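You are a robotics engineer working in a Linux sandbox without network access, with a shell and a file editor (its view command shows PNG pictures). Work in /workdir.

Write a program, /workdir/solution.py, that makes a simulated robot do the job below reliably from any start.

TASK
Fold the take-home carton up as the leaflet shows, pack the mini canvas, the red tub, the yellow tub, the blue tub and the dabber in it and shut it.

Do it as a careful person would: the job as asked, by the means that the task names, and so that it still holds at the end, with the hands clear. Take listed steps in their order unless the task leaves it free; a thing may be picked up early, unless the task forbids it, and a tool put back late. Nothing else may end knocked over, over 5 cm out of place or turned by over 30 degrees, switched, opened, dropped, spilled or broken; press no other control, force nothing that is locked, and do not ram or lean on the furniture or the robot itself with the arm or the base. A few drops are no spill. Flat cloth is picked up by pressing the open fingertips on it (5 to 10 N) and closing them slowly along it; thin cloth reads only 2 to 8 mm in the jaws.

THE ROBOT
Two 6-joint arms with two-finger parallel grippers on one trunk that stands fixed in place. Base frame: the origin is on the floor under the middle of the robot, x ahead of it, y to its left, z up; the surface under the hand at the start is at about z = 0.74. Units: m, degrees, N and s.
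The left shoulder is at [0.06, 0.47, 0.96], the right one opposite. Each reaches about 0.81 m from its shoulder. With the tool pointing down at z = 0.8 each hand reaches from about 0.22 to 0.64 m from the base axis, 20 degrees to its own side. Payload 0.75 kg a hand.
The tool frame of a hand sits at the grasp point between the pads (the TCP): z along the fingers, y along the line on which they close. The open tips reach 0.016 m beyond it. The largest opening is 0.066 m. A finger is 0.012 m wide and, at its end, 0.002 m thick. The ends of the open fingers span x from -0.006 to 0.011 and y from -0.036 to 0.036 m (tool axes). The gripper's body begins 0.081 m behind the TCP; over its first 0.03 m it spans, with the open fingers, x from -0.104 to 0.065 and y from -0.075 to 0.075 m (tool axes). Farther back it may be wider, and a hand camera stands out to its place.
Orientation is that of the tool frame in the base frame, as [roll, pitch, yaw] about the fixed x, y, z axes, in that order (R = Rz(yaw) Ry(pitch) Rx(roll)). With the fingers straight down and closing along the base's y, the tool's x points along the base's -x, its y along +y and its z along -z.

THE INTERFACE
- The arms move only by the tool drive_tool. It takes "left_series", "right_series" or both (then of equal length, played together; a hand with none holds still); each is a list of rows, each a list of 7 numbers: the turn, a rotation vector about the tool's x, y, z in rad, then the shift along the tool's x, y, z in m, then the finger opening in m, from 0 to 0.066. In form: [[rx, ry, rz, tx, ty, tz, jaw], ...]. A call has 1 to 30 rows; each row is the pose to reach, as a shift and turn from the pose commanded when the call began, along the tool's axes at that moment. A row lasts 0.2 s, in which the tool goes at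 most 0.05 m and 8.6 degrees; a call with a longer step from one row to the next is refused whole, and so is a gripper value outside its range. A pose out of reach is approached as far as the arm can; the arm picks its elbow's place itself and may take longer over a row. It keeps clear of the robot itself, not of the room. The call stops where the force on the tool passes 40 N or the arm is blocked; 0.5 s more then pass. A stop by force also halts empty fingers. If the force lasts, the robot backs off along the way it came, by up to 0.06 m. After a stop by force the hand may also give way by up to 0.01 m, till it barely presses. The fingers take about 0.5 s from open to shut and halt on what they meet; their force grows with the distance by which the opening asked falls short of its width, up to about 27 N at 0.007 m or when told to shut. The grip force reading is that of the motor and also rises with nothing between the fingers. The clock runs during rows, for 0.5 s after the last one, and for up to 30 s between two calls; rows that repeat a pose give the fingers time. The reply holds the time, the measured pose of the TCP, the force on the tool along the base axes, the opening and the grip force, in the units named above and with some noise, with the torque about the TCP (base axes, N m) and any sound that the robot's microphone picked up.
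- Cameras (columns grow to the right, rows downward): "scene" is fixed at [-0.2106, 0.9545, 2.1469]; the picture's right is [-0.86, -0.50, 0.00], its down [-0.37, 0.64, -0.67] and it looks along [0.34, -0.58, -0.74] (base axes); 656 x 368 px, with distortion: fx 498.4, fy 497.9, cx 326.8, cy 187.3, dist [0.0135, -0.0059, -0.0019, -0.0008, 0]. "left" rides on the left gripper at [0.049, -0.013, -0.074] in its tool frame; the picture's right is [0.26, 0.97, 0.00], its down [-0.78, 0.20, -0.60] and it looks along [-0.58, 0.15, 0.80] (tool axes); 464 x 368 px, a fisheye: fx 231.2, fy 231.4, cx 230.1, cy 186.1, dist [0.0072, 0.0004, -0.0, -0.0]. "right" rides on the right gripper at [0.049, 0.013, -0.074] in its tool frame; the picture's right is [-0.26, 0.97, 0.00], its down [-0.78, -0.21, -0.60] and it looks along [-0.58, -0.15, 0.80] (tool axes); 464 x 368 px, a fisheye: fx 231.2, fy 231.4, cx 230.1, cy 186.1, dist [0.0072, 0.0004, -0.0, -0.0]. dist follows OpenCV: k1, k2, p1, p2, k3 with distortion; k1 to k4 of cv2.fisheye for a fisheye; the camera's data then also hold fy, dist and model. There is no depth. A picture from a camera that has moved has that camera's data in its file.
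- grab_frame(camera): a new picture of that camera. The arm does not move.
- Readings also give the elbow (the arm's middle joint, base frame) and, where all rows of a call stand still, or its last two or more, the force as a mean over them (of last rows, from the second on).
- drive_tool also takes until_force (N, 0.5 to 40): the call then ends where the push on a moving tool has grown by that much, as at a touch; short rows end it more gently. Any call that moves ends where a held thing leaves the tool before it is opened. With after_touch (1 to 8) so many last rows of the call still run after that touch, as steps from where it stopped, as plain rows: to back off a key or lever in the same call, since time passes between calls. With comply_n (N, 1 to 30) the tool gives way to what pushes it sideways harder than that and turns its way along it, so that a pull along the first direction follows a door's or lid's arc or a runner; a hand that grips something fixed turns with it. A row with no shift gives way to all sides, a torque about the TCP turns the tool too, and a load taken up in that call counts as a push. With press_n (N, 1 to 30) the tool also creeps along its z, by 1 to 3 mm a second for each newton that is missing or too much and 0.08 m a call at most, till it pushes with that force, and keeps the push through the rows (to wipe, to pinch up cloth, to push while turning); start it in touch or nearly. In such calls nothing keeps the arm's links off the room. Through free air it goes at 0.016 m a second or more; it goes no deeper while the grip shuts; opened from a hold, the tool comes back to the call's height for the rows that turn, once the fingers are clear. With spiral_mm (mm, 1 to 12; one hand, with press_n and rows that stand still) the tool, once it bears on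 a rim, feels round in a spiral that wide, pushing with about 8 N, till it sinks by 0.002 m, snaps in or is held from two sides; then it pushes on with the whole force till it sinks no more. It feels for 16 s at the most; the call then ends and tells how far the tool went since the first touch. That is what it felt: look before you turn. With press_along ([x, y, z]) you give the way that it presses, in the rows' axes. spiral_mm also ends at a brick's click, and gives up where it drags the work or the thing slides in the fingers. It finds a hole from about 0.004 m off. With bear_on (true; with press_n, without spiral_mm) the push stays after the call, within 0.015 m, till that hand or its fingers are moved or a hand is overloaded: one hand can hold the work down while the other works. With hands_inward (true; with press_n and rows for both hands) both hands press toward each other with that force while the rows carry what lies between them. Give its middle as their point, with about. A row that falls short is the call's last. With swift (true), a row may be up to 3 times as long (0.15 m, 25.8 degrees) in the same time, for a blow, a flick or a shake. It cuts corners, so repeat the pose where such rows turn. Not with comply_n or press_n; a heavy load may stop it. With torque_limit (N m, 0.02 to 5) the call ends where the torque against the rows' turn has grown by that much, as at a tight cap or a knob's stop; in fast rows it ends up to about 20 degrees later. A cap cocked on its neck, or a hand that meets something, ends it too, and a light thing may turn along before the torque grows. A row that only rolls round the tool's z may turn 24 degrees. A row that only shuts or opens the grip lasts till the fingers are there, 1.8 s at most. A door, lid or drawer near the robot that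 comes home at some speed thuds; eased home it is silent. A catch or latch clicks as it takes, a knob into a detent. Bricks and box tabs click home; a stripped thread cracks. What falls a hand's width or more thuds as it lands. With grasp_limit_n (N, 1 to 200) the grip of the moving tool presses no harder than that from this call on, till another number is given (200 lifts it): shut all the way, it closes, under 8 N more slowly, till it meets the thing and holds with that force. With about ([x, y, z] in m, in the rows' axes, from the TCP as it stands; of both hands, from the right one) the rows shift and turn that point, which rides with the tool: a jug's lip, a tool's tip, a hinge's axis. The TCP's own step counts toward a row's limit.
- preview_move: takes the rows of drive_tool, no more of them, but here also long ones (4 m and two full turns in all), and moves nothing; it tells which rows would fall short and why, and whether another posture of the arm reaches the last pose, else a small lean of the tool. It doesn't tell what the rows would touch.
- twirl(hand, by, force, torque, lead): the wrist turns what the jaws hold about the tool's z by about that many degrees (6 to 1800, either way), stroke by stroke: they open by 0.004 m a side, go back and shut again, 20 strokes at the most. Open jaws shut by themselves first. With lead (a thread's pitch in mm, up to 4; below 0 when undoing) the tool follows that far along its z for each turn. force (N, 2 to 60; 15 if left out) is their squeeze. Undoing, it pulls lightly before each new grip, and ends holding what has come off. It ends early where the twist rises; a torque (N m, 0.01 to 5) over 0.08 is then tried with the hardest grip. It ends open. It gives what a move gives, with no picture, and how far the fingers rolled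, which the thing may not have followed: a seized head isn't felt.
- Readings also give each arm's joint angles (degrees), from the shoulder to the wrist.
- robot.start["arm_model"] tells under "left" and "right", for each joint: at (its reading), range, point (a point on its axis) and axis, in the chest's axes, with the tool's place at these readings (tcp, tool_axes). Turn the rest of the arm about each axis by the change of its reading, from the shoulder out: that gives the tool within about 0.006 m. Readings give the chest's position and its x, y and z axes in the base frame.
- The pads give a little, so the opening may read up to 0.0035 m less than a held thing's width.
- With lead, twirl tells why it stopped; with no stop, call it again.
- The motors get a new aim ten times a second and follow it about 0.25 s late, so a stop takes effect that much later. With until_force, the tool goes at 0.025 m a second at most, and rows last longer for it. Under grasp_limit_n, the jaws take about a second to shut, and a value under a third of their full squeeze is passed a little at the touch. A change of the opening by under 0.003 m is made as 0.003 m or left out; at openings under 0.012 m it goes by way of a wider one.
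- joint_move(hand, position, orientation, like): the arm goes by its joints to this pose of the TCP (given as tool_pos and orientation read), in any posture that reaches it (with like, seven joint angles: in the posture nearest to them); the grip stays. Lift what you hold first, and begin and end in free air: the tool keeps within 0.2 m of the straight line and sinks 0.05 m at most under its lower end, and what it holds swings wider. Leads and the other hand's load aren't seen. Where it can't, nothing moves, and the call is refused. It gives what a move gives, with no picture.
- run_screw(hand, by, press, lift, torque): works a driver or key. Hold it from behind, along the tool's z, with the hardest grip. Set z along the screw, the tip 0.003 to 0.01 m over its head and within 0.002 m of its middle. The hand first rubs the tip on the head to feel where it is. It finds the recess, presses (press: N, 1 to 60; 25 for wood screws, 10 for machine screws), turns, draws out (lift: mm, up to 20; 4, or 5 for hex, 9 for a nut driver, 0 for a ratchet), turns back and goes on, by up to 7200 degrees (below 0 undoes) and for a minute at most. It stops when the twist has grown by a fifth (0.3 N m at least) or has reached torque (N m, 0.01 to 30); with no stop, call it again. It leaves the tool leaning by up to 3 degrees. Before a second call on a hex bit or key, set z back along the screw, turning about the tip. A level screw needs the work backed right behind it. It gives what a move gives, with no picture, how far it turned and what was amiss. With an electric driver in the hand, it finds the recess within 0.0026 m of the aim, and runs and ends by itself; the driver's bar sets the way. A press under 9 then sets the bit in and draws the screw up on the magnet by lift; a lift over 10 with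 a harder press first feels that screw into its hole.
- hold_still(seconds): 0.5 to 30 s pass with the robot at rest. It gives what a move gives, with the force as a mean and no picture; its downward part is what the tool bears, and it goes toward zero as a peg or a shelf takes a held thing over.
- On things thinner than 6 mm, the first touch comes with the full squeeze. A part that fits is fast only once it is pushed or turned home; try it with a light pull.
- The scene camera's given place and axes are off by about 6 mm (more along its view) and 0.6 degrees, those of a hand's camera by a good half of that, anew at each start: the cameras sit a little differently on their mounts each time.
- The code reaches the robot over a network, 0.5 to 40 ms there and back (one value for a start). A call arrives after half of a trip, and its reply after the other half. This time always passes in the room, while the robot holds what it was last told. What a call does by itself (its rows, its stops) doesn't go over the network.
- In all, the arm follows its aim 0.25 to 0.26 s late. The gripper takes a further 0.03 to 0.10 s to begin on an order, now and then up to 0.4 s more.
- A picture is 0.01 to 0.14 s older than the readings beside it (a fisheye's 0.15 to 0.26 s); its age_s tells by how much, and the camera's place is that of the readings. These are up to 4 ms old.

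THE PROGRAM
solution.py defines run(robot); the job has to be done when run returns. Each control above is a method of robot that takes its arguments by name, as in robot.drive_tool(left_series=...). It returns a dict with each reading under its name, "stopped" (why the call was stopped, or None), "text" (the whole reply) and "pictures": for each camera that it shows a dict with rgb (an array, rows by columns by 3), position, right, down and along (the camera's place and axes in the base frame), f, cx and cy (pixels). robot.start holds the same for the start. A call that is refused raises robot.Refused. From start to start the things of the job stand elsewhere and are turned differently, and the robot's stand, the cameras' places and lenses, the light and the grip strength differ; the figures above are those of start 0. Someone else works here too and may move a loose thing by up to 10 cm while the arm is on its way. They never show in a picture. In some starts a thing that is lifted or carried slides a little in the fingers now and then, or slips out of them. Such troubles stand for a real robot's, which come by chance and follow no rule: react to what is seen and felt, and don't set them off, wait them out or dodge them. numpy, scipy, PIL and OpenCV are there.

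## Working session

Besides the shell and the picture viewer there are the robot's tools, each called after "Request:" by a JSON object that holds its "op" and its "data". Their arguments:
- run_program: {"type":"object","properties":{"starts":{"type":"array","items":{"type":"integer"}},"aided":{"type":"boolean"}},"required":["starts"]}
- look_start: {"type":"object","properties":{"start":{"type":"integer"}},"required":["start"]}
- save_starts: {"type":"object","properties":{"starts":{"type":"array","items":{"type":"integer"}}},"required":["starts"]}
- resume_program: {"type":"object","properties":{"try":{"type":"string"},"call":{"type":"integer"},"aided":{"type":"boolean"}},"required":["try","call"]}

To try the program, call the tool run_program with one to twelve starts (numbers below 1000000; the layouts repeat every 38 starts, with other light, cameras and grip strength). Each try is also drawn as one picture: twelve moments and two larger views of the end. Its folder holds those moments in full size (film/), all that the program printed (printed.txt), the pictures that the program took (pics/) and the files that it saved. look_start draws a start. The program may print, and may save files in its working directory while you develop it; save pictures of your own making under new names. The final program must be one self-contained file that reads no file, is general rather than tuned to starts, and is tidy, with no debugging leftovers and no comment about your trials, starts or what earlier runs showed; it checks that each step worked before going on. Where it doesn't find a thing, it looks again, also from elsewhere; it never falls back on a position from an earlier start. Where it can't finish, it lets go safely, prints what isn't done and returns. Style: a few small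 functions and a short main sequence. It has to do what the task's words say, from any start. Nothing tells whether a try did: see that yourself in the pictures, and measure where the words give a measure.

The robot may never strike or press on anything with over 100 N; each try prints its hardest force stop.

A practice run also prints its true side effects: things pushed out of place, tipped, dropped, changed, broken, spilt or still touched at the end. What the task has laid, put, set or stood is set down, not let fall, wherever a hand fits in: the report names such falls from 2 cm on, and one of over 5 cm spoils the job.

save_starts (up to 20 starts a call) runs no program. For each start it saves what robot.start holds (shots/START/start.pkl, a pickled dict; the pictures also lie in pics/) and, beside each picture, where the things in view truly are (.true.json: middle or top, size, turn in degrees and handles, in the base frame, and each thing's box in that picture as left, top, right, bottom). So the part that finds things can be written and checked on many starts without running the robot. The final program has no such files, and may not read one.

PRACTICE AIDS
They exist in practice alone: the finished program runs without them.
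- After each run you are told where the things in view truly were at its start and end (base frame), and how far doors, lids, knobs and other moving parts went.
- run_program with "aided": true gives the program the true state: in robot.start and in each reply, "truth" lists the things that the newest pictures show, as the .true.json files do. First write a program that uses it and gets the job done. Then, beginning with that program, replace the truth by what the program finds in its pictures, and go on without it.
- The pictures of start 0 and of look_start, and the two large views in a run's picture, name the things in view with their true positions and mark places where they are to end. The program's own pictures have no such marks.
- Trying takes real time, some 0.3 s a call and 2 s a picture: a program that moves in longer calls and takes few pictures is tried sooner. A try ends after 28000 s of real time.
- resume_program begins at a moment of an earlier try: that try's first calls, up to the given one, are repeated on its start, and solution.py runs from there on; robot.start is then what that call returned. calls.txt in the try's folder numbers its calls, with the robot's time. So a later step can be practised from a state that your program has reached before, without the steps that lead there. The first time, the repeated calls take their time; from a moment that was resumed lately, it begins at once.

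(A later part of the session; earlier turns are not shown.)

```bash
cd /workdir; cat src/08_plan.py src/10_pack.py
```

```text
# ---------------------------------------------------------------- Choosing how the hands stand

LEANS = (-30, -18, -8, 8, 18, 30)
FRAIL = ('fearR', 'fearL', 'bearR', 'bearL', 'wingR', 'wingL')


class Stance:
    """A hand astride a crease. Places are in mm: x outward from the crease, y along it, z up from the parent panel.
    The hand leans along the crease and tilts across it; side says which finger is the outer one."""

    def __init__(self, rig, hand, name, along, lean, tilt, side):
        self.rig, self.hand, self.name, self.along, self.lean, self.tilt, self.side = rig, hand, name, along, lean, tilt, side
        self.key, self.frame, self.score = (rig.doing, hand, name, lean, side), None, -np.inf

    def locate(self, panels):
        parent, point, axis, _ = PANELS[self.name]
        out = np.cross(Z, axis)
        self.frame = panels[NAMES.index(parent)] @ pose(np.column_stack([out, -axis, Z]), point + abs(axis) * self.along / 1000 + Z * CARD / 2)

    def look(self, **doubts):
        self.rig.check(self.hand, **doubts)
        self.locate(self.rig.belief.frames())

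    def enter(self, row):
        self.rig.enter({self.hand: row})

    def axes(self, tilt=0.):
        return rot(Y, -self.tilt - tilt) @ rot(X, self.lean) @ downward(self.side * X)

    def row(self, finger, x, z, gap, tilt=0., push=STILL, y=0., jaw=None):
        """Puts the inner (-1) or outer (1) fingertip, or their middle (0), at a place; tilt leans the wrist inward."""
        R = self.axes(tilt)
        corner = TIP + [-0.0049 * np.clip(R[2, 0] * 12, -1, 1), finger * self.side * gap / 2000, 0]
        return self.frame @ pose(R, np.array([x, y, z]) / 1000 - R @ corner), max(0, gap if jaw is None else jaw) / 1000, self.frame[:3, :3] @ push

    def bulge(self, finger, toward, depth):
        """How far the finger's last stretch stands out from its tip in a direction."""
        R = self.axes()
        foot = 3.7 - 4.9 * np.clip(R[2, 0] * 12, -1, 1)
        corners = [(x - foot, finger * self.side * y, -d) for d in (0, depth) for x in (-1.2 - .346 * d, 8.6 + .209 * d) for y in (.092 * d, 2.2 + .406 * d)]
        return (corners @ R.T @ toward).max()


def some(rows):
    return [rows[k] for k in sorted({round(k) for k in np.linspace(0, len(rows) - 1, 6)})]


def strained(hand, row):
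    """The pose that has to be commanded for a row's push."""
    q = solve(hand, row[0])
    return chain(hand, q + row[2] @ jacobian(hand, q)[3:, :6] / STIFFNESS)[0]


def ease(hand, rows):
    """A score for how far these rows keep the arm from its limits; it is good above 4 and doubtful below 0."""
    play = comfort(hand, [row[0] for row in rows])
    return min(15, play, 4 * play - 9)


def finger_room(rig, T, gap, card):
    """The least distance in mm from the fingers to the boards, the robot's stand and some points of the card."""
    tips, shanks = fingertips(T, gap), fingertips(shifted(T, -0.07 * T[:3, 2]), gap + 0.04)
    stand = self_room(np.vstack([tips, shanks]), np.array([0.006, 0.006, 0.03, 0.03]), ())
    return min(rig.off_boards(tips) - 6, stand, 1000 * norm(card[:, None] - apply(T, [-0.025 * Z, -0.045 * Z])).min(initial=1) - 15)


def choose(rig, hand, name, path, alongs, tilts=(0,), leans=LEANS, cost=0.12, beside=(), later=None, clear_of=()):
    """The stance in which a path leaves the arm the most play, beside the other hand's rows and with the fingers clear of some panels.
    Early places and tilts, small leans and untried stances are preferred."""
    panels, hurdles = rig.belief.frames(), rig.belief.guessing(later or {}).frames()
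    card = rig.belief.points()[np.isin(EDGE_PANEL, [NAMES.index(panel) for panel in clear_of])]
    commanded = [balls(other(hand), strained(other(hand), row)) for row in beside]
    beside, best, bar = [balls(other(hand), row[0]) for row in beside], None, -np.inf
    for along, tilt, lean, side in itertools.product(alongs, tilts, sorted(leans, key=abs), (1, -1)):
        stance = Stance(rig, hand, name, along, lean, tilt, side)
        price, stale = cost * abs(lean) + min(2, 20 * cost) * tilts.index(tilt) + abs(along - alongs[0]) / 20, 2 * min(2, rig.tried[stance.key])
        if 15 - price - stale < bar:
            continue
        stance.locate(panels)
        rows = path(stance)
        price += abs(solve(hand, rows[0][0]) - rig.arm[hand].q).max() / 100
        stance.score = ease(hand, rows) - price
        for row in some(rows):
            if stance.score - stale > bar:
                room = min(rig.room(hand, row[0], hurdles, beside), finger_room(rig, *row[:2], card), self_room(*balls(hand, strained(hand, row)), commanded) + 8)
                stance.score = min(stance.score, room / 2 - price)
        if stance.score - stale > bar:
            best, bar = stance, stance.score - stale
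    return best


def approach(rig, places):
    """Brings the open hands over the first rows of their stances, by so many mm, and checks the carton from there."""
    rig.tried.update(stance.key for stance in places)
    print(' stances', *[f'{s.name} {s.hand[0]} along {s.along:.0f} lean {s.lean} tilt {s.tilt} side {s.side} score {s.score:.1f};' for s in places]) #dev
    rig.travel({stance.hand: rig.above(row[0], height) for stance, (row, height) in places.items()})
    rig.check(*(stance.hand for stance in places))
    for stance in places:
        stance.locate(rig.belief.frames())


def bear(rig, hand, reading):
    """Presses down where a hand stands till the arm's force reading is about that."""
    arm = rig.arm[hand]
    for _ in range(4):
        force = max(2, norm(arm.push))
        more = np.clip(0.6 * (reading - norm(arm.force)), -3, min(7, 22 - force))
        if abs(more) < 1.5:
            break
        rig.drive({hand: [(None, arm.jaw, -(force + more) * Z)]})


def brace(row, force):
    """The holding hand's push against the working hand's row."""
    return -force * Z - 0.7 * row[2] * [1, 1, 0]


class Team:
    """One hand works at a crease while the shut fingertips of the other hold the carton down on the table.
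    hold gives a crease, places along it and a distance inside it for that hand."""

    def __init__(self, rig, hand, name, path, alongs, hold, hold_tilts=(0, 15, -15, 30, -30, 42, -42), later=None, **ranges):
        self.rig, self.hand, self.arm, self.force, self.reading = rig, hand, rig.arm[hand], 0., 0.
        self.inside = hold[2] if callable(hold[2]) else lambda stance: hold[2]

        def worker(beside): return choose(rig, hand, name, path, alongs, beside=beside, later=later, **ranges)

        def holder(rows, beside):
            push = brace(max(rows, key=lambda row: norm(row[2][:2])), 10)
            def spot(stance): return [(*stance.row(1, -self.inside(stance), 0, 0)[:2], push)]
            stance = choose(rig, other(hand), hold[0], spot, hold[1], hold_tilts, (-42, -30, -15, 0, 15, 30, 42), 0.03, beside, later, FRAIL)
            return stance, spot(stance)

        def worse(pair): return min(stance.score for stance in pair)

        alone, pairs = path(worker(())), []
        for beside in (some(alone), ()):
            if not pairs or worse(pairs[0]) < 4:
                first = worker(holder(alone, beside)[1])
                second, spot = holder(path(first), some(path(first)))
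                pairs.append((first if first.score > 5 else worker(spot), second))
        self.worker, self.holder = max(pairs, key=worse)
        self.score = min(self.worker.score, self.holder.score, 500 * (apply(self.held()[0], TIP)[0] - rig.near_edge - 0.006))

    def held(self, height=0., force=0.):
        return self.holder.row(1, -self.inside(self.holder), height, 0, push=-force * Z)

    def begin(self, row, height=40, reading=25):
        """Brings the working hand over its first row, presses the carton down and looks where that has left it."""
        rig, hand = self.rig, self.holder.hand
        approach(rig, {self.worker: (row, height), self.holder: (self.held(), 65)})
        landing = [self.held(height) for height in (35, 15, 9, 5, 2)] + [self.held(0, force) for force in (1, 2.5, 4)]
        rig.drive({hand: landing}, jaws_first=True, grasp_limit_n=200)
        if (rig.tool(hand) - self.held()[0])[2, 3] > 0.009:
            raise Upset('the holding hand has landed on an edge')
        bear(rig, hand, reading)
        self.force, self.reading = norm(rig.arm[hand].push), reading
        self.worker.look(shift=0.006)

    def miss(self):
        """How far the working hand is short of its aim, in mm: outward as the real part, upward as the imaginary one."""
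        x, _, z = (apply(self.rig.wanted(self.hand), TIP) - apply(self.rig.tool(self.hand), TIP)) @ self.worker.frame[:3, :3]
        return 1000 * complex(x, z)

    def skew(self):
        """By how much a push has to lean along the crease to aim at the holding hand, so that it does not turn the carton."""
        x, y, _ = (apply(self.rig.tool(self.holder.hand), TIP) - apply(self.rig.tool(self.hand), TIP)) @ self.worker.frame[:3, :3]
        return y / abs(x)

    def shake_off(self):
        """Rocks the working hand and lifts it further, for as long as the card clings to its fingers."""
        for _ in range(4):
            if norm(self.arm.force) < 12 and abs(self.miss()) < 15:
                break
            T = self.rig.wanted(self.hand)
            rocked = [about(apply(T, TIP), self.worker.frame[:3, 0], angle) @ T for angle in (12, -12, 0)]
            self.work([(at, self.arm.jaw, STILL) for at in (*rocked, raised(T, 15))], tag='SHAKE')

    def work(self, rows, every=99, tag='', **options):
        """Drives the working hand under load, so many rows at a time, and braces the carton against it."""
        for k in range(0, len(rows), every):
            if k and norm(self.arm.force) < 22:
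                self.arm.catch_up(0.7, 3)
            part = rows[k:k + every]
            braced = [(None, 0, brace(row, self.force)) for row in part]
            self.rig.drive({self.hand: part, self.holder.hand: braced}, **options)
            if tag: self.rig.state(f'{tag} /{self.force:.0f}', self.hand, self.holder.hand) #dev
            self.force = min(25, self.force + np.clip(0.5 * (self.reading - 2 - norm(self.rig.arm[self.holder.hand].force)), 0, 3))
        self.arm.trim = np.zeros(6)
# ---------------------------------------------------------------- Packing

# Each thing's place in the carton (x, y, turn), and its width between the jaws, which close along its y.
PLACES = {'mini canvas': (-35, -39, 0, 50), 'red tub': (1, 19, 90, 36), 'yellow tub': (-42, 57, 90, 36),
          'blue tub': (43, 57, 90, 36), 'dabber': (48, -28, 90, 17)}
STATIONS = [(0.32, 0.40, 0.98), (0.28, 0.2, 1.02), (0.42, 0.32, 0.97), (0.36, 0.12, 1.04)]
CONVINCING = 0.3
Load = collections.namedtuple('Load', 'name lean taken_at')


def views_from(rig, station):
    x, y, z = station
    rig.travel({hand: pose(downward(Y), [x, 0, z] + y * OUTWARD[hand]) for hand in HANDS})
    return rig.views(HANDS)


def in_carton(rig, T):
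    return abs(apply(inv(rig.belief.carton()), T[:3, 3])[:2]).max() < 0.094


def packed(rig, name):
    return name in rig.inside


def note(rig, name, score, T):
    """Keeps the place of a thing that has been made out; that of a packed one in the carton's frame, so that it moves along."""
    if score > CONVINCING and in_carton(rig, T):
        rig.inside[name] = inv(rig.belief.carton()) @ T
    elif score > CONVINCING:
        rig.things[name] = T


def sighted(rig, name, view, near, reach, size):
    """How well a thing shows near a place, and its pose on whatever it lies on."""
    view.eye = rig.belief.eye(view)
    score, T = find([view], SHAPES[name], near, reach, [0] if 'tub' in name else range(0, 360, 6), size)
    on_board = rig.off_boards(np.array([[*T[:2, 3], 0]])) < 5
    T[2, 3] = TABLE_Z + (CARD if in_carton(rig, T) else 0.006 * on_board)
    print(f' sighted {name} {score:.2f}', T[:3, 3].round(4), round(yaw_of(T)), rig.really(name, view)) #dev
    return score, T


def search(rig, name):
    """Looks for all missing things, from one station after another and more and more widely, till this one is found."""
    yield GOOD
    for station in STATIONS * 2:
        views = views_from(rig, station)
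        rig.adopt(views, [rig.belief])
        areas = [(view, [0.48, 0, 0.746] + side * OUTWARD[view.hand]) for view in views for side in (0.41, 0.1)[:1 + (station[1] < 0.35)]]
        for thing in [thing for thing in PLACES if thing not in rig.things and not packed(rig, thing)]:
            note(rig, thing, *max((sighted(rig, thing, view, near, 0.26, 0.0025) for view, near in areas), key=lambda found: found[0]))
        if name in rig.things or packed(rig, name):
            return
    raise GaveUp(f'the {name} is nowhere to be seen')


def follow(rig, name, hand, reach, size):
    """Looks for a thing where it was last seen, and forgets that place if it has gone."""
    note(rig, name, *sighted(rig, name, rig.views([hand])[0], rig.things.pop(name)[:3, 3], reach, size))
    return name in rig.things


def grasp_at(rig, hand, name, T, lean, turns=(0, 180), clear_of=()):
    """The best of the tool's poses round a thing that lies at T, after its score."""
    R, panels, options = rot(Y, lean) @ downward(Y), rig.belief.frames(), []
    for turn in turns:
        G = T @ pose(rot(Z, turn), STILL) @ pose(R, (0.0145 if 'tub' in name else 0.0115) * Z - R @ [0.003, 0, 0.007])
        apart = min((1000 * norm((fingertips(G, OPEN) - thing[:3, 3])[:, :2]).min() - 28 for thing in clear_of), default=99)
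        score = min(ease(hand, [(G,), (raised(G, 65),)]), rig.room(hand, G, panels) / 2, apart / 2)
        options.append((score - abs(solve(hand, G)[5] - rig.arm[hand].q[5]) / 60, G))
    return max(options, key=lambda option: option[0])


def taking(rig, hand, name, lean):
    others = [T for thing, T in rig.things.items() if thing != name]
    return grasp_at(rig, hand, name, rig.things[name], lean, range(0, 360, 20 if 'tub' in name else 180), others)


def nook(rig, name):
    """A thing's place in the carton, moved off the things that have come to lie near it, and further once it has been blocked."""
    def extent(thing, T): return apply(T, np.vstack([part for _, part in SHAPES[thing]])) @ ways.T

    (x, y, turn, _), ways = PLACES[name], np.array([[cosd(a), sind(a), 0] for a in range(0, 360, 15)])
    T = pose(rot(Z, turn), [x / 1000, y / 1000, CARD])
    for thing, there in rig.inside.items():
        apart = extent(name, T).min(0) - extent(thing, there).max(0)
        T = shifted(T, ways[apart.argmax()] * np.clip(0.6 * (0.018 + 0.014 * rig.tried['blocked'] - apart.max()), 0, 0.016))
    return rig.belief.carton() @ pose(T[:3, :3], np.clip(T[:3, 3], [-0.046, -0.039, 0], [0.05, 0.063, CARD]))


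def putting(rig, hand, name, lean):
    return grasp_at(rig, hand, name, nook(rig, name), lean)


def check_grip(arm):
    if not 0.011 < arm.gap < PLACES[arm.load.name][3] / 1000 + 0.005:
        arm.load = None
        raise Upset('nothing is in the jaws')


def pick(rig, name):
    """Homes in on a thing by the hand's camera and lifts it, leaning as the hand will have to in the carton."""
    options = [(putting(rig, hand, name, lean)[0] - abs(lean) / 10, hand, lean) for hand in HANDS for lean in (0, -15, 15, -27, 27)]
    score, hand, lean = max((min(score, taking(rig, hand, name, lean)[0] + 4), hand, lean) for score, hand, lean in options)
    yield score
    arm, jaw = rig.arm[hand], min(OPEN, PLACES[name][3] / 1000 + 0.024)
    print(f' pick {name} {hand} lean {lean} take {taking(rig, hand, name, lean)[0]:.1f} put {putting(rig, hand, name, lean)[0]:.1f}') #dev
    for height, reach, size, leeway in ((120, 0.13, 0.002, 0.04), (45, 0.04, 0.001, 0.02)):
        was = rig.things[name]
        rig.travel({hand: rig.above(taking(rig, hand, name, lean)[1], height)})
        if not follow(rig, name, hand, reach, size) or norm((rig.things[name] - was)[:3, 3]) > leeway:
            return
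    G = raised(taking(rig, hand, name, lean)[1], -1.5 * min(3, rig.tried['missed']))
    rig.enter({hand: (raised(G, 24), jaw, STILL)})
    rig.drive({hand: [(G, jaw, STILL)]}, 0.012)
    rig.state('low', hand) #dev
    if arm.force[2] > 6:  # fingertips that bear on the board would drag it along as they shut
        G = raised(G, 3)
        rig.drive({hand: [(G, jaw, STILL)]})
    rig.tried['missed'] += 1
    del rig.things[name]
    arm.load = Load(name, lean, G)
    rig.drive({hand: [(G, 0, STILL)] * 2}, grasp_limit_n=14)
    rig.state('grip', hand) #dev
    check_grip(arm)
    rig.drive({hand: [(raised(G, mm), 0, STILL) for mm in (8, 50)]})
    check_grip(arm)


def set_down(rig, hand, G):
    """Lowers what a hand holds till it stands, lets go of it and lifts the hand."""
    arm = rig.arm[hand]
    rig.enter({hand: (raised(G, 26), 0, STILL)})
    rig.drive({hand: [(raised(G, 4), 0, STILL), (raised(G, -1), 0, -1.5 * Z)]}, 0.012)
    rig.state('down', hand) #dev
    check_grip(arm)
    if (rig.tool(hand) - G)[2, 3] > 0.0085 and in_carton(rig, G) and rig.tried['blocked'] < 2:
        rig.tried['blocked'] += 1
        raise Upset(f'the {arm.load.name} has landed on something')
    jaw, arm.load = arm.gap + 0.012, None
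    rig.drive({hand: [(raised(G, -1), jaw, -1.5 * Z)] * 2})
    rig.drive({hand: [(raised(G, 10), jaw, STILL), (raised(G, 55), jaw, STILL), (raised(G, 75), OPEN, STILL)]})


def place(rig, hand):
    arm = rig.arm[hand]
    name, lean, _ = arm.load
    yield GOOD
    rig.travel({hand: rig.above(putting(rig, hand, name, lean)[1], 65)})
    check_grip(arm)
    rig.check(other(hand), hand)
    G = putting(rig, hand, name, lean)[1]
    set_down(rig, hand, G)
    rig.things[name] = on_table(*apply(G, TIP)[:2], 0)
    follow(rig, name, hand, 0.04, 0.0015)


def pack(rig, name):
    """The next action toward having a thing in the carton."""
    for hand, arm in rig.arm.items():
        if arm.load:
            return place(rig, hand)
    return pick(rig, name) if name in rig.things else search(rig, name)
```

```bash
cd /workdir; sed -n 1,250p src/09_fold.py
```

```text
# ---------------------------------------------------------------- Folding
# Each action first plans and yields its score; only if it is taken further does it move the arms. Before it touches the
# carton it tells the rig which crease angles it may leave behind.

CREASE_MOMENT = 170.
OVERBEND = dict(sideR=149, sideL=145, front=141, wingR=172, wingL=172, flap=114)


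def moment(angle, rest):
    """What it takes, in N mm, to hold a crease at an angle."""
    return CREASE_MOMENT * np.clip((angle - rest) / (14 + max(rest, 0) / 1.5), 0, 1)


def span(name):
    return SPAN[name.rstrip('LR')]


def expect(rig, name, *angles, **others):
    rig.outcomes = [{name: angle, **others} for angle in angles]


def moved(move, row, push=STILL):
    return move @ row[0], row[1], move[:3, :3] @ row[2] + push


def grip_row(st, radius, gap=0., clear=0.):
    """The fingers on both faces of a standing flap."""
    angle = st.rig.angle(st.name)
    p = (radius + clear) * way(angle)
    return st.row(0, p.real, p.imag - 1.4, gap, angle - 90)


def slide(rig, target):
    """Puts a fingertip into two opposite notches of the flat blank, and takes it over the table between them."""
    notches = {'left': ('back', -104, 54.5, 8.5, 17), 'right': ('front', 94.6, 57.7, 13, 9)}

    def row(st, out, height, force=0., tilt=0.):
        _, along, seat, dx, dy = notches[st.hand]
        k = st.along / along
        return st.row(0, seat + out * dx, height, 0, tilt, -force * np.array([0.84, 0.54 * k, 1]), k * out * dy)

    def stance(hand, k, beside=()):
        def path(st): return [moved(m, row(st, 0.5, 0)) for m in (np.eye(4), target @ inv(rig.belief.carton()))]
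        st = choose(rig, hand, notches[hand][0], path, [k * notches[hand][1]], (0, -12, -24, -34), (-30, -15, 0, 15, 30), 0.08, beside)
        before, after = (apply(T, TIP)[0] - rig.near_edge for T, _, _ in path(st))
        st.score -= 30 * (before < 0.01 and after > max(-0.01, before))
        return st, path(st)

    pairs = [(right, stance('left', k, rows)[0]) for k in (1, -1) for right, rows in [stance('right', k)]]
    both = max(pairs, key=lambda pair: min(st.score for st in pair))
    yield min(st.score for st in both) if max(rig.belief.angles().values()) < 25 else -np.inf
    approach(rig, {st: (row(st, 1, 0), 50) for st in both})
    rig.enter({st.hand: row(st, 1, 10) for st in both}, 0.003)
    rig.outcomes = [{}]
    rig.drive({st.hand: [row(st, 1, -2.8, 0.5), row(st, 0.5, -2.8, 1.5), row(st, 0, -2.8, 2)] for st in both})
    move = target @ inv(rig.belief.carton())
    drag = {hand: unit((move @ rig.wanted(hand) - rig.wanted(hand))[:3, 3]) for hand in HANDS}
    rig.drive({st.hand: [moved(move, row(st, 0, -2.8, 2), drag[st.hand])] for st in both}, 0.012, 2.5)
    rig.belief = rig.belief.placed(target)
    rocking_free = [(0.25, -1), (0.7, 4), (0.7, 8, 0, 14), (0.7, 8, 0, -8), (0.7, 12, 0, 10), (0.7, 16)]
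    rig.drive({st.hand: [moved(move, row(st, *at)) for at in rocking_free] for st in both}, turn=5)


def carry(rig, target):
    """Takes the carton by a standing side and draws it over the table."""
    def path(st):
        move, held = target @ inv(rig.belief.carton()), grip_row(st, 26)
        over = [moved(raised(m, 3), held) for m in (np.eye(4), move)] + [moved(move, held)]
        return [grip_row(st, 26, 30)], [held] * 2, over, [moved(move, grip_row(st, 26, 30, clear)) for clear in (0, 40)]

    st = max((choose(rig, hand, name, lambda st: sum(path(st), []), [along], cost=0.05) for name in ('sideL', 'sideR') if rig.angle(name) > 55
              for hand, along in (('right', 20), ('left', 45))), key=lambda st: st.score)
    yield st.score
    approach(rig, {st: (path(st)[0][0], 40)})
    first, grip, over, off = path(st)
    st.enter(first[0])
    rig.outcomes = [{}]
    rig.drive({st.hand: grip}, grasp_limit_n=16)
    rig.drive({st.hand: over}, 0.015, 3)
    rig.belief = rig.belief.placed(target)
    rig.drive({st.hand: off})


def free_edge(rig, name):
    """How far a flap's free edge is from its crease, and at what angle. The front wall's is that of its lip."""
    parts = ('front', 'top', 'inner') if name == 'front' else (name,)
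    edge = sum(span(part) * way(rig.angle(*parts[:k + 1])) for k, part in enumerate(parts))
    return abs(edge), np.angle(edge, deg=True)


def edge_row(st, angle, overlap=0., inward=0., up=0., down=0., back=0., lift=0., lag=0., skew=0.):
    """The outer finger against a flap's cut edge, with the tip by overlap below it. inward and up push in the axes of the flap,
    which is short of its angle by lag."""
    edge = (free_edge(st.rig, st.name)[0] - 1.4j) * way(max(0, angle))
    push = (-inward + 1j * up) * way(angle - lag) - 1j * down
    x = edge.real + back + overlap * np.tan(np.radians(max(-12, angle - 90)))
    return st.row(1, x, edge.imag - 1.4 - overlap + lift, 62, push=np.array([push.real, -skew * push.real, push.imag]))


def swing_up(team, name, top, strength):
    """Sets the fingertip against a flap's edge, as far under it as the table allows, and takes it up. The soft arm lags behind,
    so it lifts the harder the more it lags. Tells whether the edge has stayed on the finger."""
    st, (length, start) = team.worker, np.maximum(free_edge(team.rig, name), 0)
    height = length * sind(start)

    def at(angle, inward=1., up=0., **place):
        inward *= strength * np.interp(angle, [8, 25, 45, 70, 90], [10, 8, 5.5, 2, 0] if top > 45 else [11, 11, 10, 9, 9]) * (48 / length) ** 0.5
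        return edge_row(st, angle, np.interp(angle, [48, 85], [min(13, height), 13]), inward, up + moment(angle, start) / length, skew=team.skew(), **place)

    st.enter(at(start, 0, back=5, lift=4))
    down = 3.5 * (height < 8)
    team.work([at(start, 0, down=share * down, back=back) for share, back in ((0.5, 4), (1, 3))])
    team.work([at(start, inward, down=down, back=back) for inward, back in ((0, -1), (0.7, 0), (1, 0), (1, 0))], tag='edge')
    slowly = (0.3, 0.6, 1, 1.4, 1.9, 2.5, 3.3, 4.5, 6, 8, 11, 14, 17) if top < 45 else (0.5, 1.5, 3, 5, 8) if down else (1, 4, 8)
    team.work([at(start, down=share * down) for share in (0.65, 0.3, 0) if down] + [at(start + more) for more in slowly], tag='up')
    angle, up, astray = start + slowly[-1], 0., 21 if down else max(21, 0.4 * length)
    for _ in range(12):
        miss = team.miss() / way(angle)
        if angle >= top and miss.imag < 5 or miss.real > astray:
            break
        up, lag = np.clip(up + 0.2 * miss.imag, -2, 4), np.clip(np.degrees(miss.imag / length), 0, 25)
        *_, angle = angles = np.linspace(angle, min(top, angle + np.clip(17 - 0.7 * lag, 3, 20)), 4 if top > 45 else 6)[1:]
        team.work([at(angle, up=up, lag=lag) for angle in angles], tag=f'up {angle:.0f} {up:.1f} {lag:.0f}')
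    return miss.real <= astray


def lift(rig, name, hand, alongs, hold):
    """Stands a flap up with a fingertip. A flat one is first raised by friction on its cut edge, so that it stays off the table."""
    team = Team(rig, hand, name, lambda st: [edge_row(st, angle, angle / 8, 6 * cosd(angle)) for angle in (0, 45, 98)], alongs, hold,
                tilts=(-7,), leans=(-16, -8, 0, 8, 16), cost=0.6)
    yield min(team.score, next(lay(rig, name, hand, alongs, hold))) if name == 'sideR' else team.score
    st = team.worker
    team.begin(edge_row(st, 0, back=5, lift=5), reading=28)
    for strength in (1, 1.1, 1.2):
        st.enter(edge_row(st, 0, back=8, lift=7))
        st.look(guesses=rig.outcomes or [{}], shift=0.01 if rig.outcomes else 0.004)
        length, start = free_edge(rig, name)
        top = 98 if length * sind(start) > 3.5 else 42
        expect(rig, name, max(start, 1), 10, 20, *[32, 45, 58] * (top > 45))
        if swing_up(team, name, top, strength * (1, 1.05, 0.85)[rig.tried['lift'] % 3]) and top > 45:
            rig.wait(1.5)
            return team.work([st.row(1, 12, length - 6, 62), st.row(1, length / 2, length + 14, 62), st.row(1, length + 8, length + 10, 62)])
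        team.work([edge_row(st, 30, 0, 5), edge_row(st, 22, back=5), edge_row(st, 18, back=16)])


def lay(rig, name, hand, alongs, hold):
    """Presses a raised flap over with the back of the shut fingers, so far that it springs back to where it is wanted."""
    length, top = span(name), OVERBEND[name] + 3 * (name == 'flap') * min(3, rig.tried['lay'])

    def path(st, start):
        def at(angle, load=1., back=0., lift=0.):
            tilt = np.clip((angle - 80) / 2, max(st.tilt, -12), 18)
            face = max(angle, 112 + tilt)
            p = (length - 1.4j) * way(angle) - np.interp(angle, [90, 130], [17, 9]) * way(face) + 2.2 * sind(face)
            force = load * moment(angle, start) / length / cosd(face - angle) * np.interp(angle, [125, 135], [1, 1.25])
            return st.row(-1, p.real + back, p.imag - 1.4 + lift, 0, tilt - st.tilt, force * np.array([-sind(face), 0, cosd(face)]))
        return at(start, 0, 8), [at(angle) for angle in (*steps(start, top, 11), top)], [at(0.8 * top, 0.4), at(0.58 * top, 0), at(0.52 * top, 0, 6, 25)]

    team = Team(rig, hand, name, lambda st: path(st, 50)[1], alongs, hold, tilts=(-10, 0))
    yield team.score
    team.begin(path(team.worker, rig.angle(name))[0])
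    first, over, back = path(team.worker, rig.angle(name))
    team.worker.enter(first)
    ears = {ear + name[-1]: -13 for ear in ('fear', 'bear') if name.startswith('side')}
    expect(rig, name, 8, 45, 63, 83, 96, **ears)
    team.work(over, 4, tag='lay')
    rig.wait(1 if name.startswith('wing') and not rig.tried['lay'] else 3.5)
    team.work(back, tag='off')
    team.shake_off()


def fold_ear(rig, name, hand, height=21):
    """The inner finger walks an ear round its crease. A back ear is then squeezed against its side wall, to clear the back wall's way;
    a front ear is left to spring against the front wall."""
    side, squeezes = 'side' + name[-1], 4 * (name.startswith('bear') or rig.tried['fold_ear'] > 1 and rig.angle(name) > 30)
    along = 93.3 if name.startswith('bear') else -93.3
    on = Y * np.sign(along) * (1 if name[-1] == 'R' else -1)

    def path(st):
        wall, start = rig.angle(side), rig.angle(name)
        up, out = np.array([cosd(wall), 0, sind(wall)]), np.array([sind(wall), 0, -cosd(wall)])

        def at(angle, load=1., lift=0.):
            radius, face = np.interp(angle, [0, 70, 130], [47, 39, 37]), cosd(angle) * out + sind(angle) * on
            p = (height + lift) * up + radius * (cosd(angle) * on - sind(angle) * out) + face * (1.4 + st.bulge(-1, -face, 44 - height))
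            force = -load * 0.3 * moment(angle, start) / radius * (face if angle < 95 else 1.3 * on)
            return st.row(-1, p[0], p[2] - 1.4, np.clip(4 - p @ out + np.interp(angle, [70, 110], [15, 0]), 12, 66), push=force, y=p[1])

        inside = height * up - 5 * out
        pinch = [st.row(-1, inside[0], inside[2] - 1.4, 7, y=-31 * on[1], jaw=0)] * 2 if squeezes else []
        return [at(start - 14, 0)] + [at(angle) for angle in steps(start, 135, 13)], pinch, [at(135, 0.7), at(110, 0.3), at(68, 0), at(62, 0, 35)]

    def prop(st): return 1.4 + st.bulge(1, X, 46 / cosd(st.lean)) - 47 * cosd(84)

    team = Team(rig, hand, side, lambda st: sum(path(st)[:2], []), [along], (side, [-k * along for k in (0.6, 0.35, 0.8)], prop), (0, -15, 12),
                tilts=(-15, -8, 0), leans=(-42, *LEANS, 42))
    yield team.score
    team.begin(path(team.worker)[0][0])
    around, pinch, back = path(team.worker)
    team.worker.enter(around[0])
    rig.state('enter', hand) #dev
    expect(rig, name, -8, 20, 45, 68, 88, **{side: rig.angle(side)})
    team.work(around[1:], 6, tag=name)
    for _ in range(squeezes):
        team.work(pinch, grasp_limit_n=16, tag='pinch')
        if team.arm.gap < 0.002 or team.arm.grip > 12:
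            break
    rig.wait(1.5)
    team.work(back)


def crease_lip(rig):
    """Takes the lip of the half raised front wall by its faces, pushes the wall down on the table by it and bends it over."""
    def path(st):
        def at(wall, lip, gap=0., clear=0., down=0., tilt=None):
            p = (SPAN['front'] - 2) * way(wall) + clear * way(wall + lip)
            return st.row(0, p.real, p.imag - 1.4, gap, (wall + lip - 90 if tilt is None else tilt) - st.tilt, -down * Z)
        wall, lip, end = rig.angle('front'), rig.angle('top', 'inner'), st.tilt + 90
        first = max(wall + lip, 60)
        around = [at(wall, lip, 50, clear, tilt=first - 90) for clear in (64, 0)]
        bend = [at(angle, first - angle, down=4) for angle in np.linspace(wall, 8, 5)] + [at(7, angle - 7, down=5) for angle in np.linspace(first, end, 5)]
        return (around, [at(wall, lip, tilt=first - 90)] * 2, bend,
                [at(8, 0.7 * end, down=4)] + [at(32, 0.52 * end, *off) for off in ((0, 0), (44, 0), (44, 58))])

    st = max((choose(rig, hand, 'front', lambda st: sum(path(st), []), [0], (26, 18), (0, -8, 8, -18, 18)) for hand in HANDS), key=lambda st: st.score)
    yield st.score
    approach(rig, {st: (path(st)[0][0], 10)})
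    (over, first), grip, bend, off = path(st)
    st.enter(over)
    st.enter(first)
    rig.outcomes = [dict(front=front, top=top, inner=inner) for front, top, inner in ((16, 52, 2), (16, 28, 2), (16, 75, 2), (38, 52, 2), (40, 5, 2))]
    rig.drive({st.hand: grip}, grasp_limit_n=14)
    rig.state('grip', st.hand) #dev
    rig.drive({st.hand: bend[:5]})
    rig.state('down', st.hand) #dev
    rig.drive({st.hand: bend[5:]})
    rig.state('bend', st.hand) #dev
    rig.wait(3)
    rig.drive({st.hand: off})


def raised_row(row, mm):
    return raised(row[0], mm), *row[1:]


def lip_row(st, wall, lip, overlap, tilt, gap, inward=0., down=0., back=0.):
    """The inner fingertip on the outside of what hangs on a wall (the front's lip or the lid), by overlap short of its end.
    The outer one stands by gap behind the wall; with no gap the fingers are shut."""
    top, length = (SPAN['top'], SPAN['inner']) if st.name == 'front' else (0, SPAN['lid'])
    edge, slope = SPAN[st.name] * way(wall) + top * way(wall + lip / 2) + (length - 1.4j) * way(wall + lip), max(wall + lip, 112 + tilt)
```

```bash
cd /workdir; sed -n 250,500p src/09_fold.py
```

```text
    edge, slope = SPAN[st.name] * way(wall) + top * way(wall + lip / 2) + (length - 1.4j) * way(wall + lip), max(wall + lip, 112 + tilt)
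    p = edge - min(overlap, (edge.imag - 2) / max(sind(slope), 0.01)) * way(slope) + back
    gap = 0 if gap is None else np.clip(gap + (1.4 + (p * way(-wall)).imag) / sind(wall - tilt), 0, 64)
    return st.row(-1, p.real, p.imag - 1.4, gap, tilt, np.array([-inward, 0, -down]))


# Arguments of lip_row: wall, lip, overlap, tilt, gap, inward, down.
RAISE = [(30, 20, 22, -45, None, 0.5, 0), (55, 12, 22, -45, None, 0.5, 0), (72, 10, 30, -48, None, 0.5, 0), (78, 10, 100, -50, None, 1, 0),
         (80, 10, 158, -50, None, 2, 0), (89, 10, 162, -50, None, 3, 0)]
AJAR = 66
TRAY = dict.fromkeys(('sideL', 'sideR', 'fearL', 'fearR', 'front', 'top', 'inner'), 90)
CLOSED = dict.fromkeys(('bearL', 'bearR', 'back', 'lid', 'wingL', 'wingR', 'flap'), 90)


def wall_row(st, angle, load=1., back=0.):
    """The shut fingers behind the top of the front wall."""
    top, tilt = (SPAN['front'] - 1.4j) * way(angle), np.interp(angle, [20, 45], [-41, -46])
    p = top - min(11, top.imag - 2) * way(max(angle, 112 + tilt)) + back
    force = load * moment(angle, st.rig.angle('front')) / 42 * 1j * way(max(angle, 55))
    return st.row(-1, p.real, p.imag - 1.4, 0, tilt, np.array([force.real, 0, force.imag]))


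def roll_row(st, wall, lip, gap=0, jam=0., press=0., load=1., back=0., nearer=0.):
    overlap, tilt, inward, down = (np.interp(wall + lip, [100, 148, 170, 197, 215], column)
                                   for column in ([19, 19, 21, 25, 17], [-44, -56, -42, -18, -6], [1, 3, 0, 0, 1], [0, 1.5, 4, 7, 6]))
    return lip_row(st, wall, lip, overlap + nearer, tilt, gap, load * max(jam, inward), load * down + press, back)


def roll_path(st, nearer=0.):
    """The inner finger turns the lip over and presses the ears down with it, which stands the sides up. The outer one jams them
    with the wall, so that the lip can let the ears spring back. Then the inner one rolls the lip down and hooks its edge."""
    wall, lip = max(32, st.rig.angle('front')), st.rig.angle('top', 'inner')
    hook = [st.row(-1, -29.6, z, 31, push=np.array([-1, 0, -down]), jaw=30) for z, down in ((20, 6), (10, 6), (1, 4), (0, 3))]
    if lip > 135:
        return [st.row(-1, -38, z, 62) for z in (60, 28)], [], hook
    turn = [roll_row(st, wall, lip, 30, load=0, back=back) for back in (-12j * way(wall + lip), 0)]
    turn += [roll_row(st, angle, lip + more, gap) for angle, more, gap in ((58, 8, 26), (68, 14, 18), (76, 16, 9), (80, 19, 2)) if angle > wall]
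    seat = [roll_row(st, angle, lip, 0, jam, press, nearer=nearer) for angle, lip, jam, press in
            ((82, 86, 0, 0), (83, 99, 0, 2), (84, 107, 0, 4), (87, 108, 2, 4), (90, 106, 8, 4), (90, 102, 9, 2))]
    seat += [roll_row(st, 90, lip, 0, jam) for lip, jam in ((84, 10), (64, 10), (64, 10), (80, 9), (95, 6), (112, 3))]
    return turn, seat, [roll_row(st, 90, 125)] + hook


def roll_front(rig):
    """Stands the front wall up, rolls it over the ears and squeezes it till its tabs click into their slots."""
    team = Team(rig, 'right', 'front', lambda st: sum(roll_path(st), []), [0], ('front', [0, -20, 20, -40, 40], 150), later=TRAY, leans=(-18, -8, 0, 8))
    yield team.score
    st, arm = team.worker, team.arm
    def astride(z, gap, down=0.): return st.row(0, -3.4 if gap else -5.4, z, gap, push=-down * Z)

    def squeeze(jaw, tilt=0.):
        team.work([st.row(1, 1.4, 0, max(9.6, arm.gap * 1000 - 3), tilt, -2 * Z, jaw=jaw)] * 2, grasp_limit_n=200, tag=f'jaw {jaw:.1f} {tilt}')
        return arm.gap * 1000

    team.begin(roll_path(st)[0][0])
    for more in (0, 6):
        wall, lip = rig.angle('front'), dict(top=rig.angle('top'), inner=rig.angle('inner'))
        if wall < 32 - more / 2:
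            rig.drive({st.hand: [raised_row(wall_row(st, wall, 0, 45), mm) for mm in (85, 30)]})
            st.enter(wall_row(st, wall, 0, 14))
            expect(rig, 'front', 16, 30, 44, **lip)
            team.work([wall_row(st, angle) for angle in (*steps(wall, 90 + more, 10), 90 + more)], 4, tag='wall')
            rig.wait(2.5)
            team.work([wall_row(st, 60, 0), wall_row(st, 45, 0, 15), raised_row(wall_row(st, 45, 0, 20), 50)])
            st.look(guesses=rig.outcomes, shift=0.005)
    (first, *turn), seat, hook = roll_path(st)
    st.enter(first)
    rig.outcomes = [dict(zip(('front', 'top', 'inner'), angles)) for angles in ((80, 78, 65), (60, 70, 28), (54, 60, 5), (35, 35, 2), (12, 25, 0))]
    team.work(turn, 2, tag='over')
    if team.miss().imag < -14:
        raise Upset('a finger has landed on the front wall')
    for _ in range(3):
        team.work(seat, 2, tag='over')
        if team.miss().imag > -6 or not seat:
            break
        seat = roll_path(st, 9)[1]
    team.work(hook, 2, tag='over')
    team.work([st.row(1, 1.4, 0, jaw, push=-2 * Z) for jaw in (25, 20, 16)], tag='pinch')
    while arm.gap > 0.0091 and arm.jaw > 0.002:
        squeeze(arm.jaw * 1000 - 3.1)
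    if 7 < min(squeeze(jaw) for jaw in min(8.6, arm.gap * 1000) + np.array([0.4, -2.8, 0.4])) < 10.5:
        rig.outcomes.append(TRAY)
        rig.tried['squeezed'] += 1
        for tilt, jaw in itertools.product((4, 8, -3, 6), (5, 9)):
            if not rig.locked:
                squeeze(jaw, tilt)
    team.work([astride(0, 14, 2), astride(0, 24, 2), astride(4, 24), astride(50, 30), astride(85, 66)], tag='up')
    if rig.locked:
        return
    st.look(guesses=rig.outcomes, shift=0.005)
    if rig.angle('front', 'top', 'inner') > 250:
        st.enter(astride(58, 0))
        team.work([astride(49, 0, 4)])
        bear(rig, st.hand, 30)
        team.work([astride(50, 0), astride(60, 0)])


def lift_lid(rig, top=56):
    """Takes the lid's flap and lifts the lid by it, pulling it straight, so that the back wall's crease is the one that gives way."""
    def path(st):
        grip, carton = grip_row(st, 20), rig.belief.carton()
        def swung(row, angle): return moved(carton @ about(*PANELS['back'][1:3], angle) @ inv(carton), row)
        return ([grip_row(st, 20, 30, 45), grip_row(st, 20, 30)], [grip] * 2,
                [swung((*grip[:2], 2.5 * st.frame[:3, 0]), angle) for angle in (*np.linspace(4, top, 9), 0.7 * top, 0.4 * top)],
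                [swung(grip_row(st, 20, 34, clear), 0.4 * top) for clear in (0, 0, 50)])

    team = Team(rig, 'left', 'flap', lambda st: sum(path(st), []), [0], ('sideL', [-30, -10], 91))
    yield team.score
    team.begin(path(team.worker)[0][0], 10, 18)
    around, grip, up, off = path(team.worker)
    for row in around:
        team.worker.enter(row)
    rig.outcomes = [dict(back=back, lid=lid, flap=rig.angle('flap')) for back, lid in ((0, 0), (10, -2), (5, 12), (20, 0))]
    team.work(grip, grasp_limit_n=12, tag='grip')
    team.work(up, tag='lid')
    rig.tried['held'] += team.arm.gap > 0.001
    team.work(off)


def lid_path(st):
    """The shut fingers get under the lid's end, slide down to its crease as it rises, and press the back wall against its ears."""
    wall, lid = st.rig.angle('back'), st.rig.angle('lid')
    behind_flap = 18 + SPAN['flap'] * max(0, cosd(wall + lid + st.rig.angle('flap')))
    rows = [lip_row(st, wall, lid, 22, -37, None, back=back) for back in (behind_flap, 0)]
    return rows + [lip_row(st, *row) for row in RAISE if row[0] + row[1] > wall + lid + 2]


def raise_back(rig):
    """Stands the back wall up against its ears, and lets it come back as far as it will."""
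    team = Team(rig, 'left', 'back', lid_path, [0], ('sideL', [-30, -10], 91), later=dict(back=90, lid=30), leans=(0, *LEANS))
    yield team.score
    st = team.worker
    team.begin(lid_path(st)[0], 50, 18)
    first, *rows = lid_path(st)
    st.enter(first)
    rig.outcomes = [dict(back=back, lid=lid) for back, lid in ((46, 2), (35, 18), (36, 0), (20, 15), (8, 35), (0, 55), (10, 0))]
    team.work(rows, 3, tag='raise')
    rig.wait(2.5)
    team.work([lip_row(st, *at, -45, None) for at in ((80, 8, 150), (72, 8, 80), (55, 6, 40))] + [st.row(-1, 190, 170, 0, -45), st.row(-1, 190, 240, 0, -35)])


def lid_row(st, lid, down=0., inward=0., clear=0., gap=64, wall=90):
    """The inner fingertip on the lid, and the outer one behind the back wall."""
    p = 46.6 * way(wall) + (np.interp(lid, [AJAR, 90], [54, 50]) - 1.4j) * way(wall + lid) + clear * (1 + 1j)
    return st.row(-1, p.real, p.imag, gap, np.interp(lid, [38, AJAR], [-45, -37]), np.array([-inward, 0, -down]))


def swing_path(st):
    """Brings the lid over till it is ajar, with the fingers astride its crease. Only a lid that already stands up leaves them room
    to be open from the start."""
    wall, lid = st.rig.angle('back'), max(38, st.rig.angle('lid'))
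    if st.rig.angle('back', 'lid') > 84:
        rows = [lid_row(st, st.rig.angle('lid'), clear=24, wall=wall)]
        rows += [lid_row(st, lid, inward - 1, inward, wall=angle) for angle, inward in np.linspace((wall, 1), (90, 3), 5)]
    else:
        rows = lid_path(st) + [lip_row(st, 90, lid - 8, 145, -46, None, 2.5, 1)] + [lid_row(st, lid, 2.5, 2, gap=gap) for gap in (0, 64)]
    return rows + [lid_row(st, angle, 3, 1.5) for angle in np.linspace(lid, AJAR, 4)[1:]]


def before_wall(st, x, z=38, gap=0):
    return st.row(1, x, z, gap, -45)


def on_lid(st, z, down=0.):
    return st.row(1, -30, z, 0, -34, -down * Z)


def watching(st):
    """A row from which the hand's camera sees the whole front of the carton."""
    T, jaw, push = before_wall(st, 70, 90, 66)
    return shifted(T, 0.05 * T[:3, 0]), jaw, push


def tuck_row(st, lid, flap, radius=30, push=0., down=0.):
    """The back of the shut fingers on the outside of the lid's flap."""
    p = SPAN['lid'] * way(90 - lid) - 193 + 46.6j + (radius + 3.5j) * way(90 - lid - flap)
    return st.row(1, p.real, p.imag, 0, -34, np.array([-push, 0, -down]))


def tuck(rig, front, back):
    """The right hand presses the flap in and takes it down behind the front wall, while the left one backs the carton."""
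    lid, rest = rig.angle('back', 'lid') - 90, rig.angle('flap')
    front.enter(tuck_row(front, lid, rest - 22, 32))
    rig.state('first', 'right', 'left') #dev
    rig.drive({'right': [tuck_row(front, lid, *at) for at in ((rest, 32), (85, 37, 2.5), (102, 41, 4))]}, 0.012)
    rig.state('tuck', 'right', 'left', both=1) #dev
    for part in ([(max(lid, 73), 114, 36, 7, 0.5)], [(78, 112, 32, 7.5, 1), (81, 109, 30, 7.5, 2), (82, 108, 30, 6, 3)]):
        rig.arm['right'].catch_up(0.5, 1)
        rig.drive({'right': [tuck_row(front, *at) for at in part], 'left': [lid_row(back, AJAR + at[0] - lid, 3 + at[4], at[3]) for at in part]}, 0.012)
        rig.state('tuck', 'right', 'left', both=1) #dev
        if (rig.tool('right') - rig.wanted('right'))[2, 3] > 0.009:
            raise Upset('the flap has met the top of the front wall')
        rig.arm['left'].catch_up(0.5, 1)
    rig.outcomes += [CLOSED, dict(back=88, lid=82, flap=rest)]
    rig.drive({'right': [tuck_row(front, 82, 104, 30, 3, 3)] * 2, 'left': [lid_row(back, 86, 9, 3)] * 2})
    rig.state('tuck', 'right', 'left', both=1) #dev
    rig.drive({'right': [before_wall(front, -7, 52), before_wall(front, 10, 62), watching(front)], 'left': [lid_row(back, 84, 5, push) for push in (3, 1, 0)]})
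    rig.state('in', 'right', 'left') #dev


def shut(rig, _):
    """The left hand swings the lid over, while the right one backs the carton; the flap is tucked in, and the lid pressed home.
    The flap springs against the front wall, and that keeps the lid shut."""
    def look(*guesses):
        rig.belief = rig.belief.guessing(dict(back=89), 1).guessing(dict(flap=rest), 3)
        rig.check(*HANDS, guesses=guesses, shift=0.004)
        for st in (front, back):
            st.locate(rig.belief.frames())

    leans = (0, -8, 8, -18, 18)
    front = choose(rig, 'right', 'front', lambda st: [before_wall(st, 2), watching(st), tuck_row(st, AJAR, 50), tuck_row(st, 83, 108, push=9)], [0], leans=leans)
    back = choose(rig, 'left', 'back', lambda st: swing_path(st) + [lid_row(st, 90, 10)], [0], leans=leans, later=CLOSED)
    yield min(front.score, back.score)
    approach(rig, {front: (before_wall(front, 8), 40), back: (swing_path(back)[0], 50)})
    (first, *rows), rest = swing_path(back), rig.angle('flap')
    rig.enter({'right': before_wall(front, 8), 'left': first})
    front.enter(before_wall(front, 2.5))
    rig.outcomes = [dict(back=wall, lid=lid, flap=rest) for wall, lid in ((72, 70), (52, 52), (48, 35), (44, 12))]
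    for k in range(0, len(rows), 3):
        rig.drive({'left': rows[k:k + 3]})
        rig.state('swing', 'left', 'right') #dev
        if (rig.tool('left') - rig.wanted('left'))[2, 3] > 0.012:
            rig.drive({'left': [lid_row(back, 40, clear=clear) for clear in (0, 10, 40)]})
            raise Upset('the lid is blocked')
        rig.arm['left'].catch_up(0.4, 1)
    rig.drive({'right': [before_wall(front, 25), watching(front)], 'left': [lid_row(back, AJAR, down) for down in (3.5, 0.5)]})
    look(*(dict(lid=AJAR + more) for more in (-14, -7, 0, 7, 15)))
    mark(rig, 'ajar') #dev
    if 48 < rig.angle('lid') < 77:
        tuck(rig, front, back)
        look(dict(lid=85, flap=92), dict(lid=77, flap=85), dict(lid=80, flap=50))
    if rig.angle('lid', 'flap') > 160 or rig.angle('back', 'lid') > 174:
        rig.drive({'left': [lid_row(back, 90, 6)], 'right': [on_lid(front, 85)]})
        rig.drive({'left': [lid_row(back, 90, 8)] * 3, 'right': [on_lid(front, *at) for at in ((58, 0), (46, 2), (44, 6))]}, 0.012)
        rig.state('home', 'left', 'right', both=1) #dev
        rig.wait(5)
        rig.drive({'right': [on_lid(front, 47), on_lid(front, 70), watching(front)]})
    rig.drive({'left': [lid_row(back, min(88, rig.angle('lid')), clear=clear) for clear in (3, 15, 45)]})
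    rig.state('off', 'left') #dev
```

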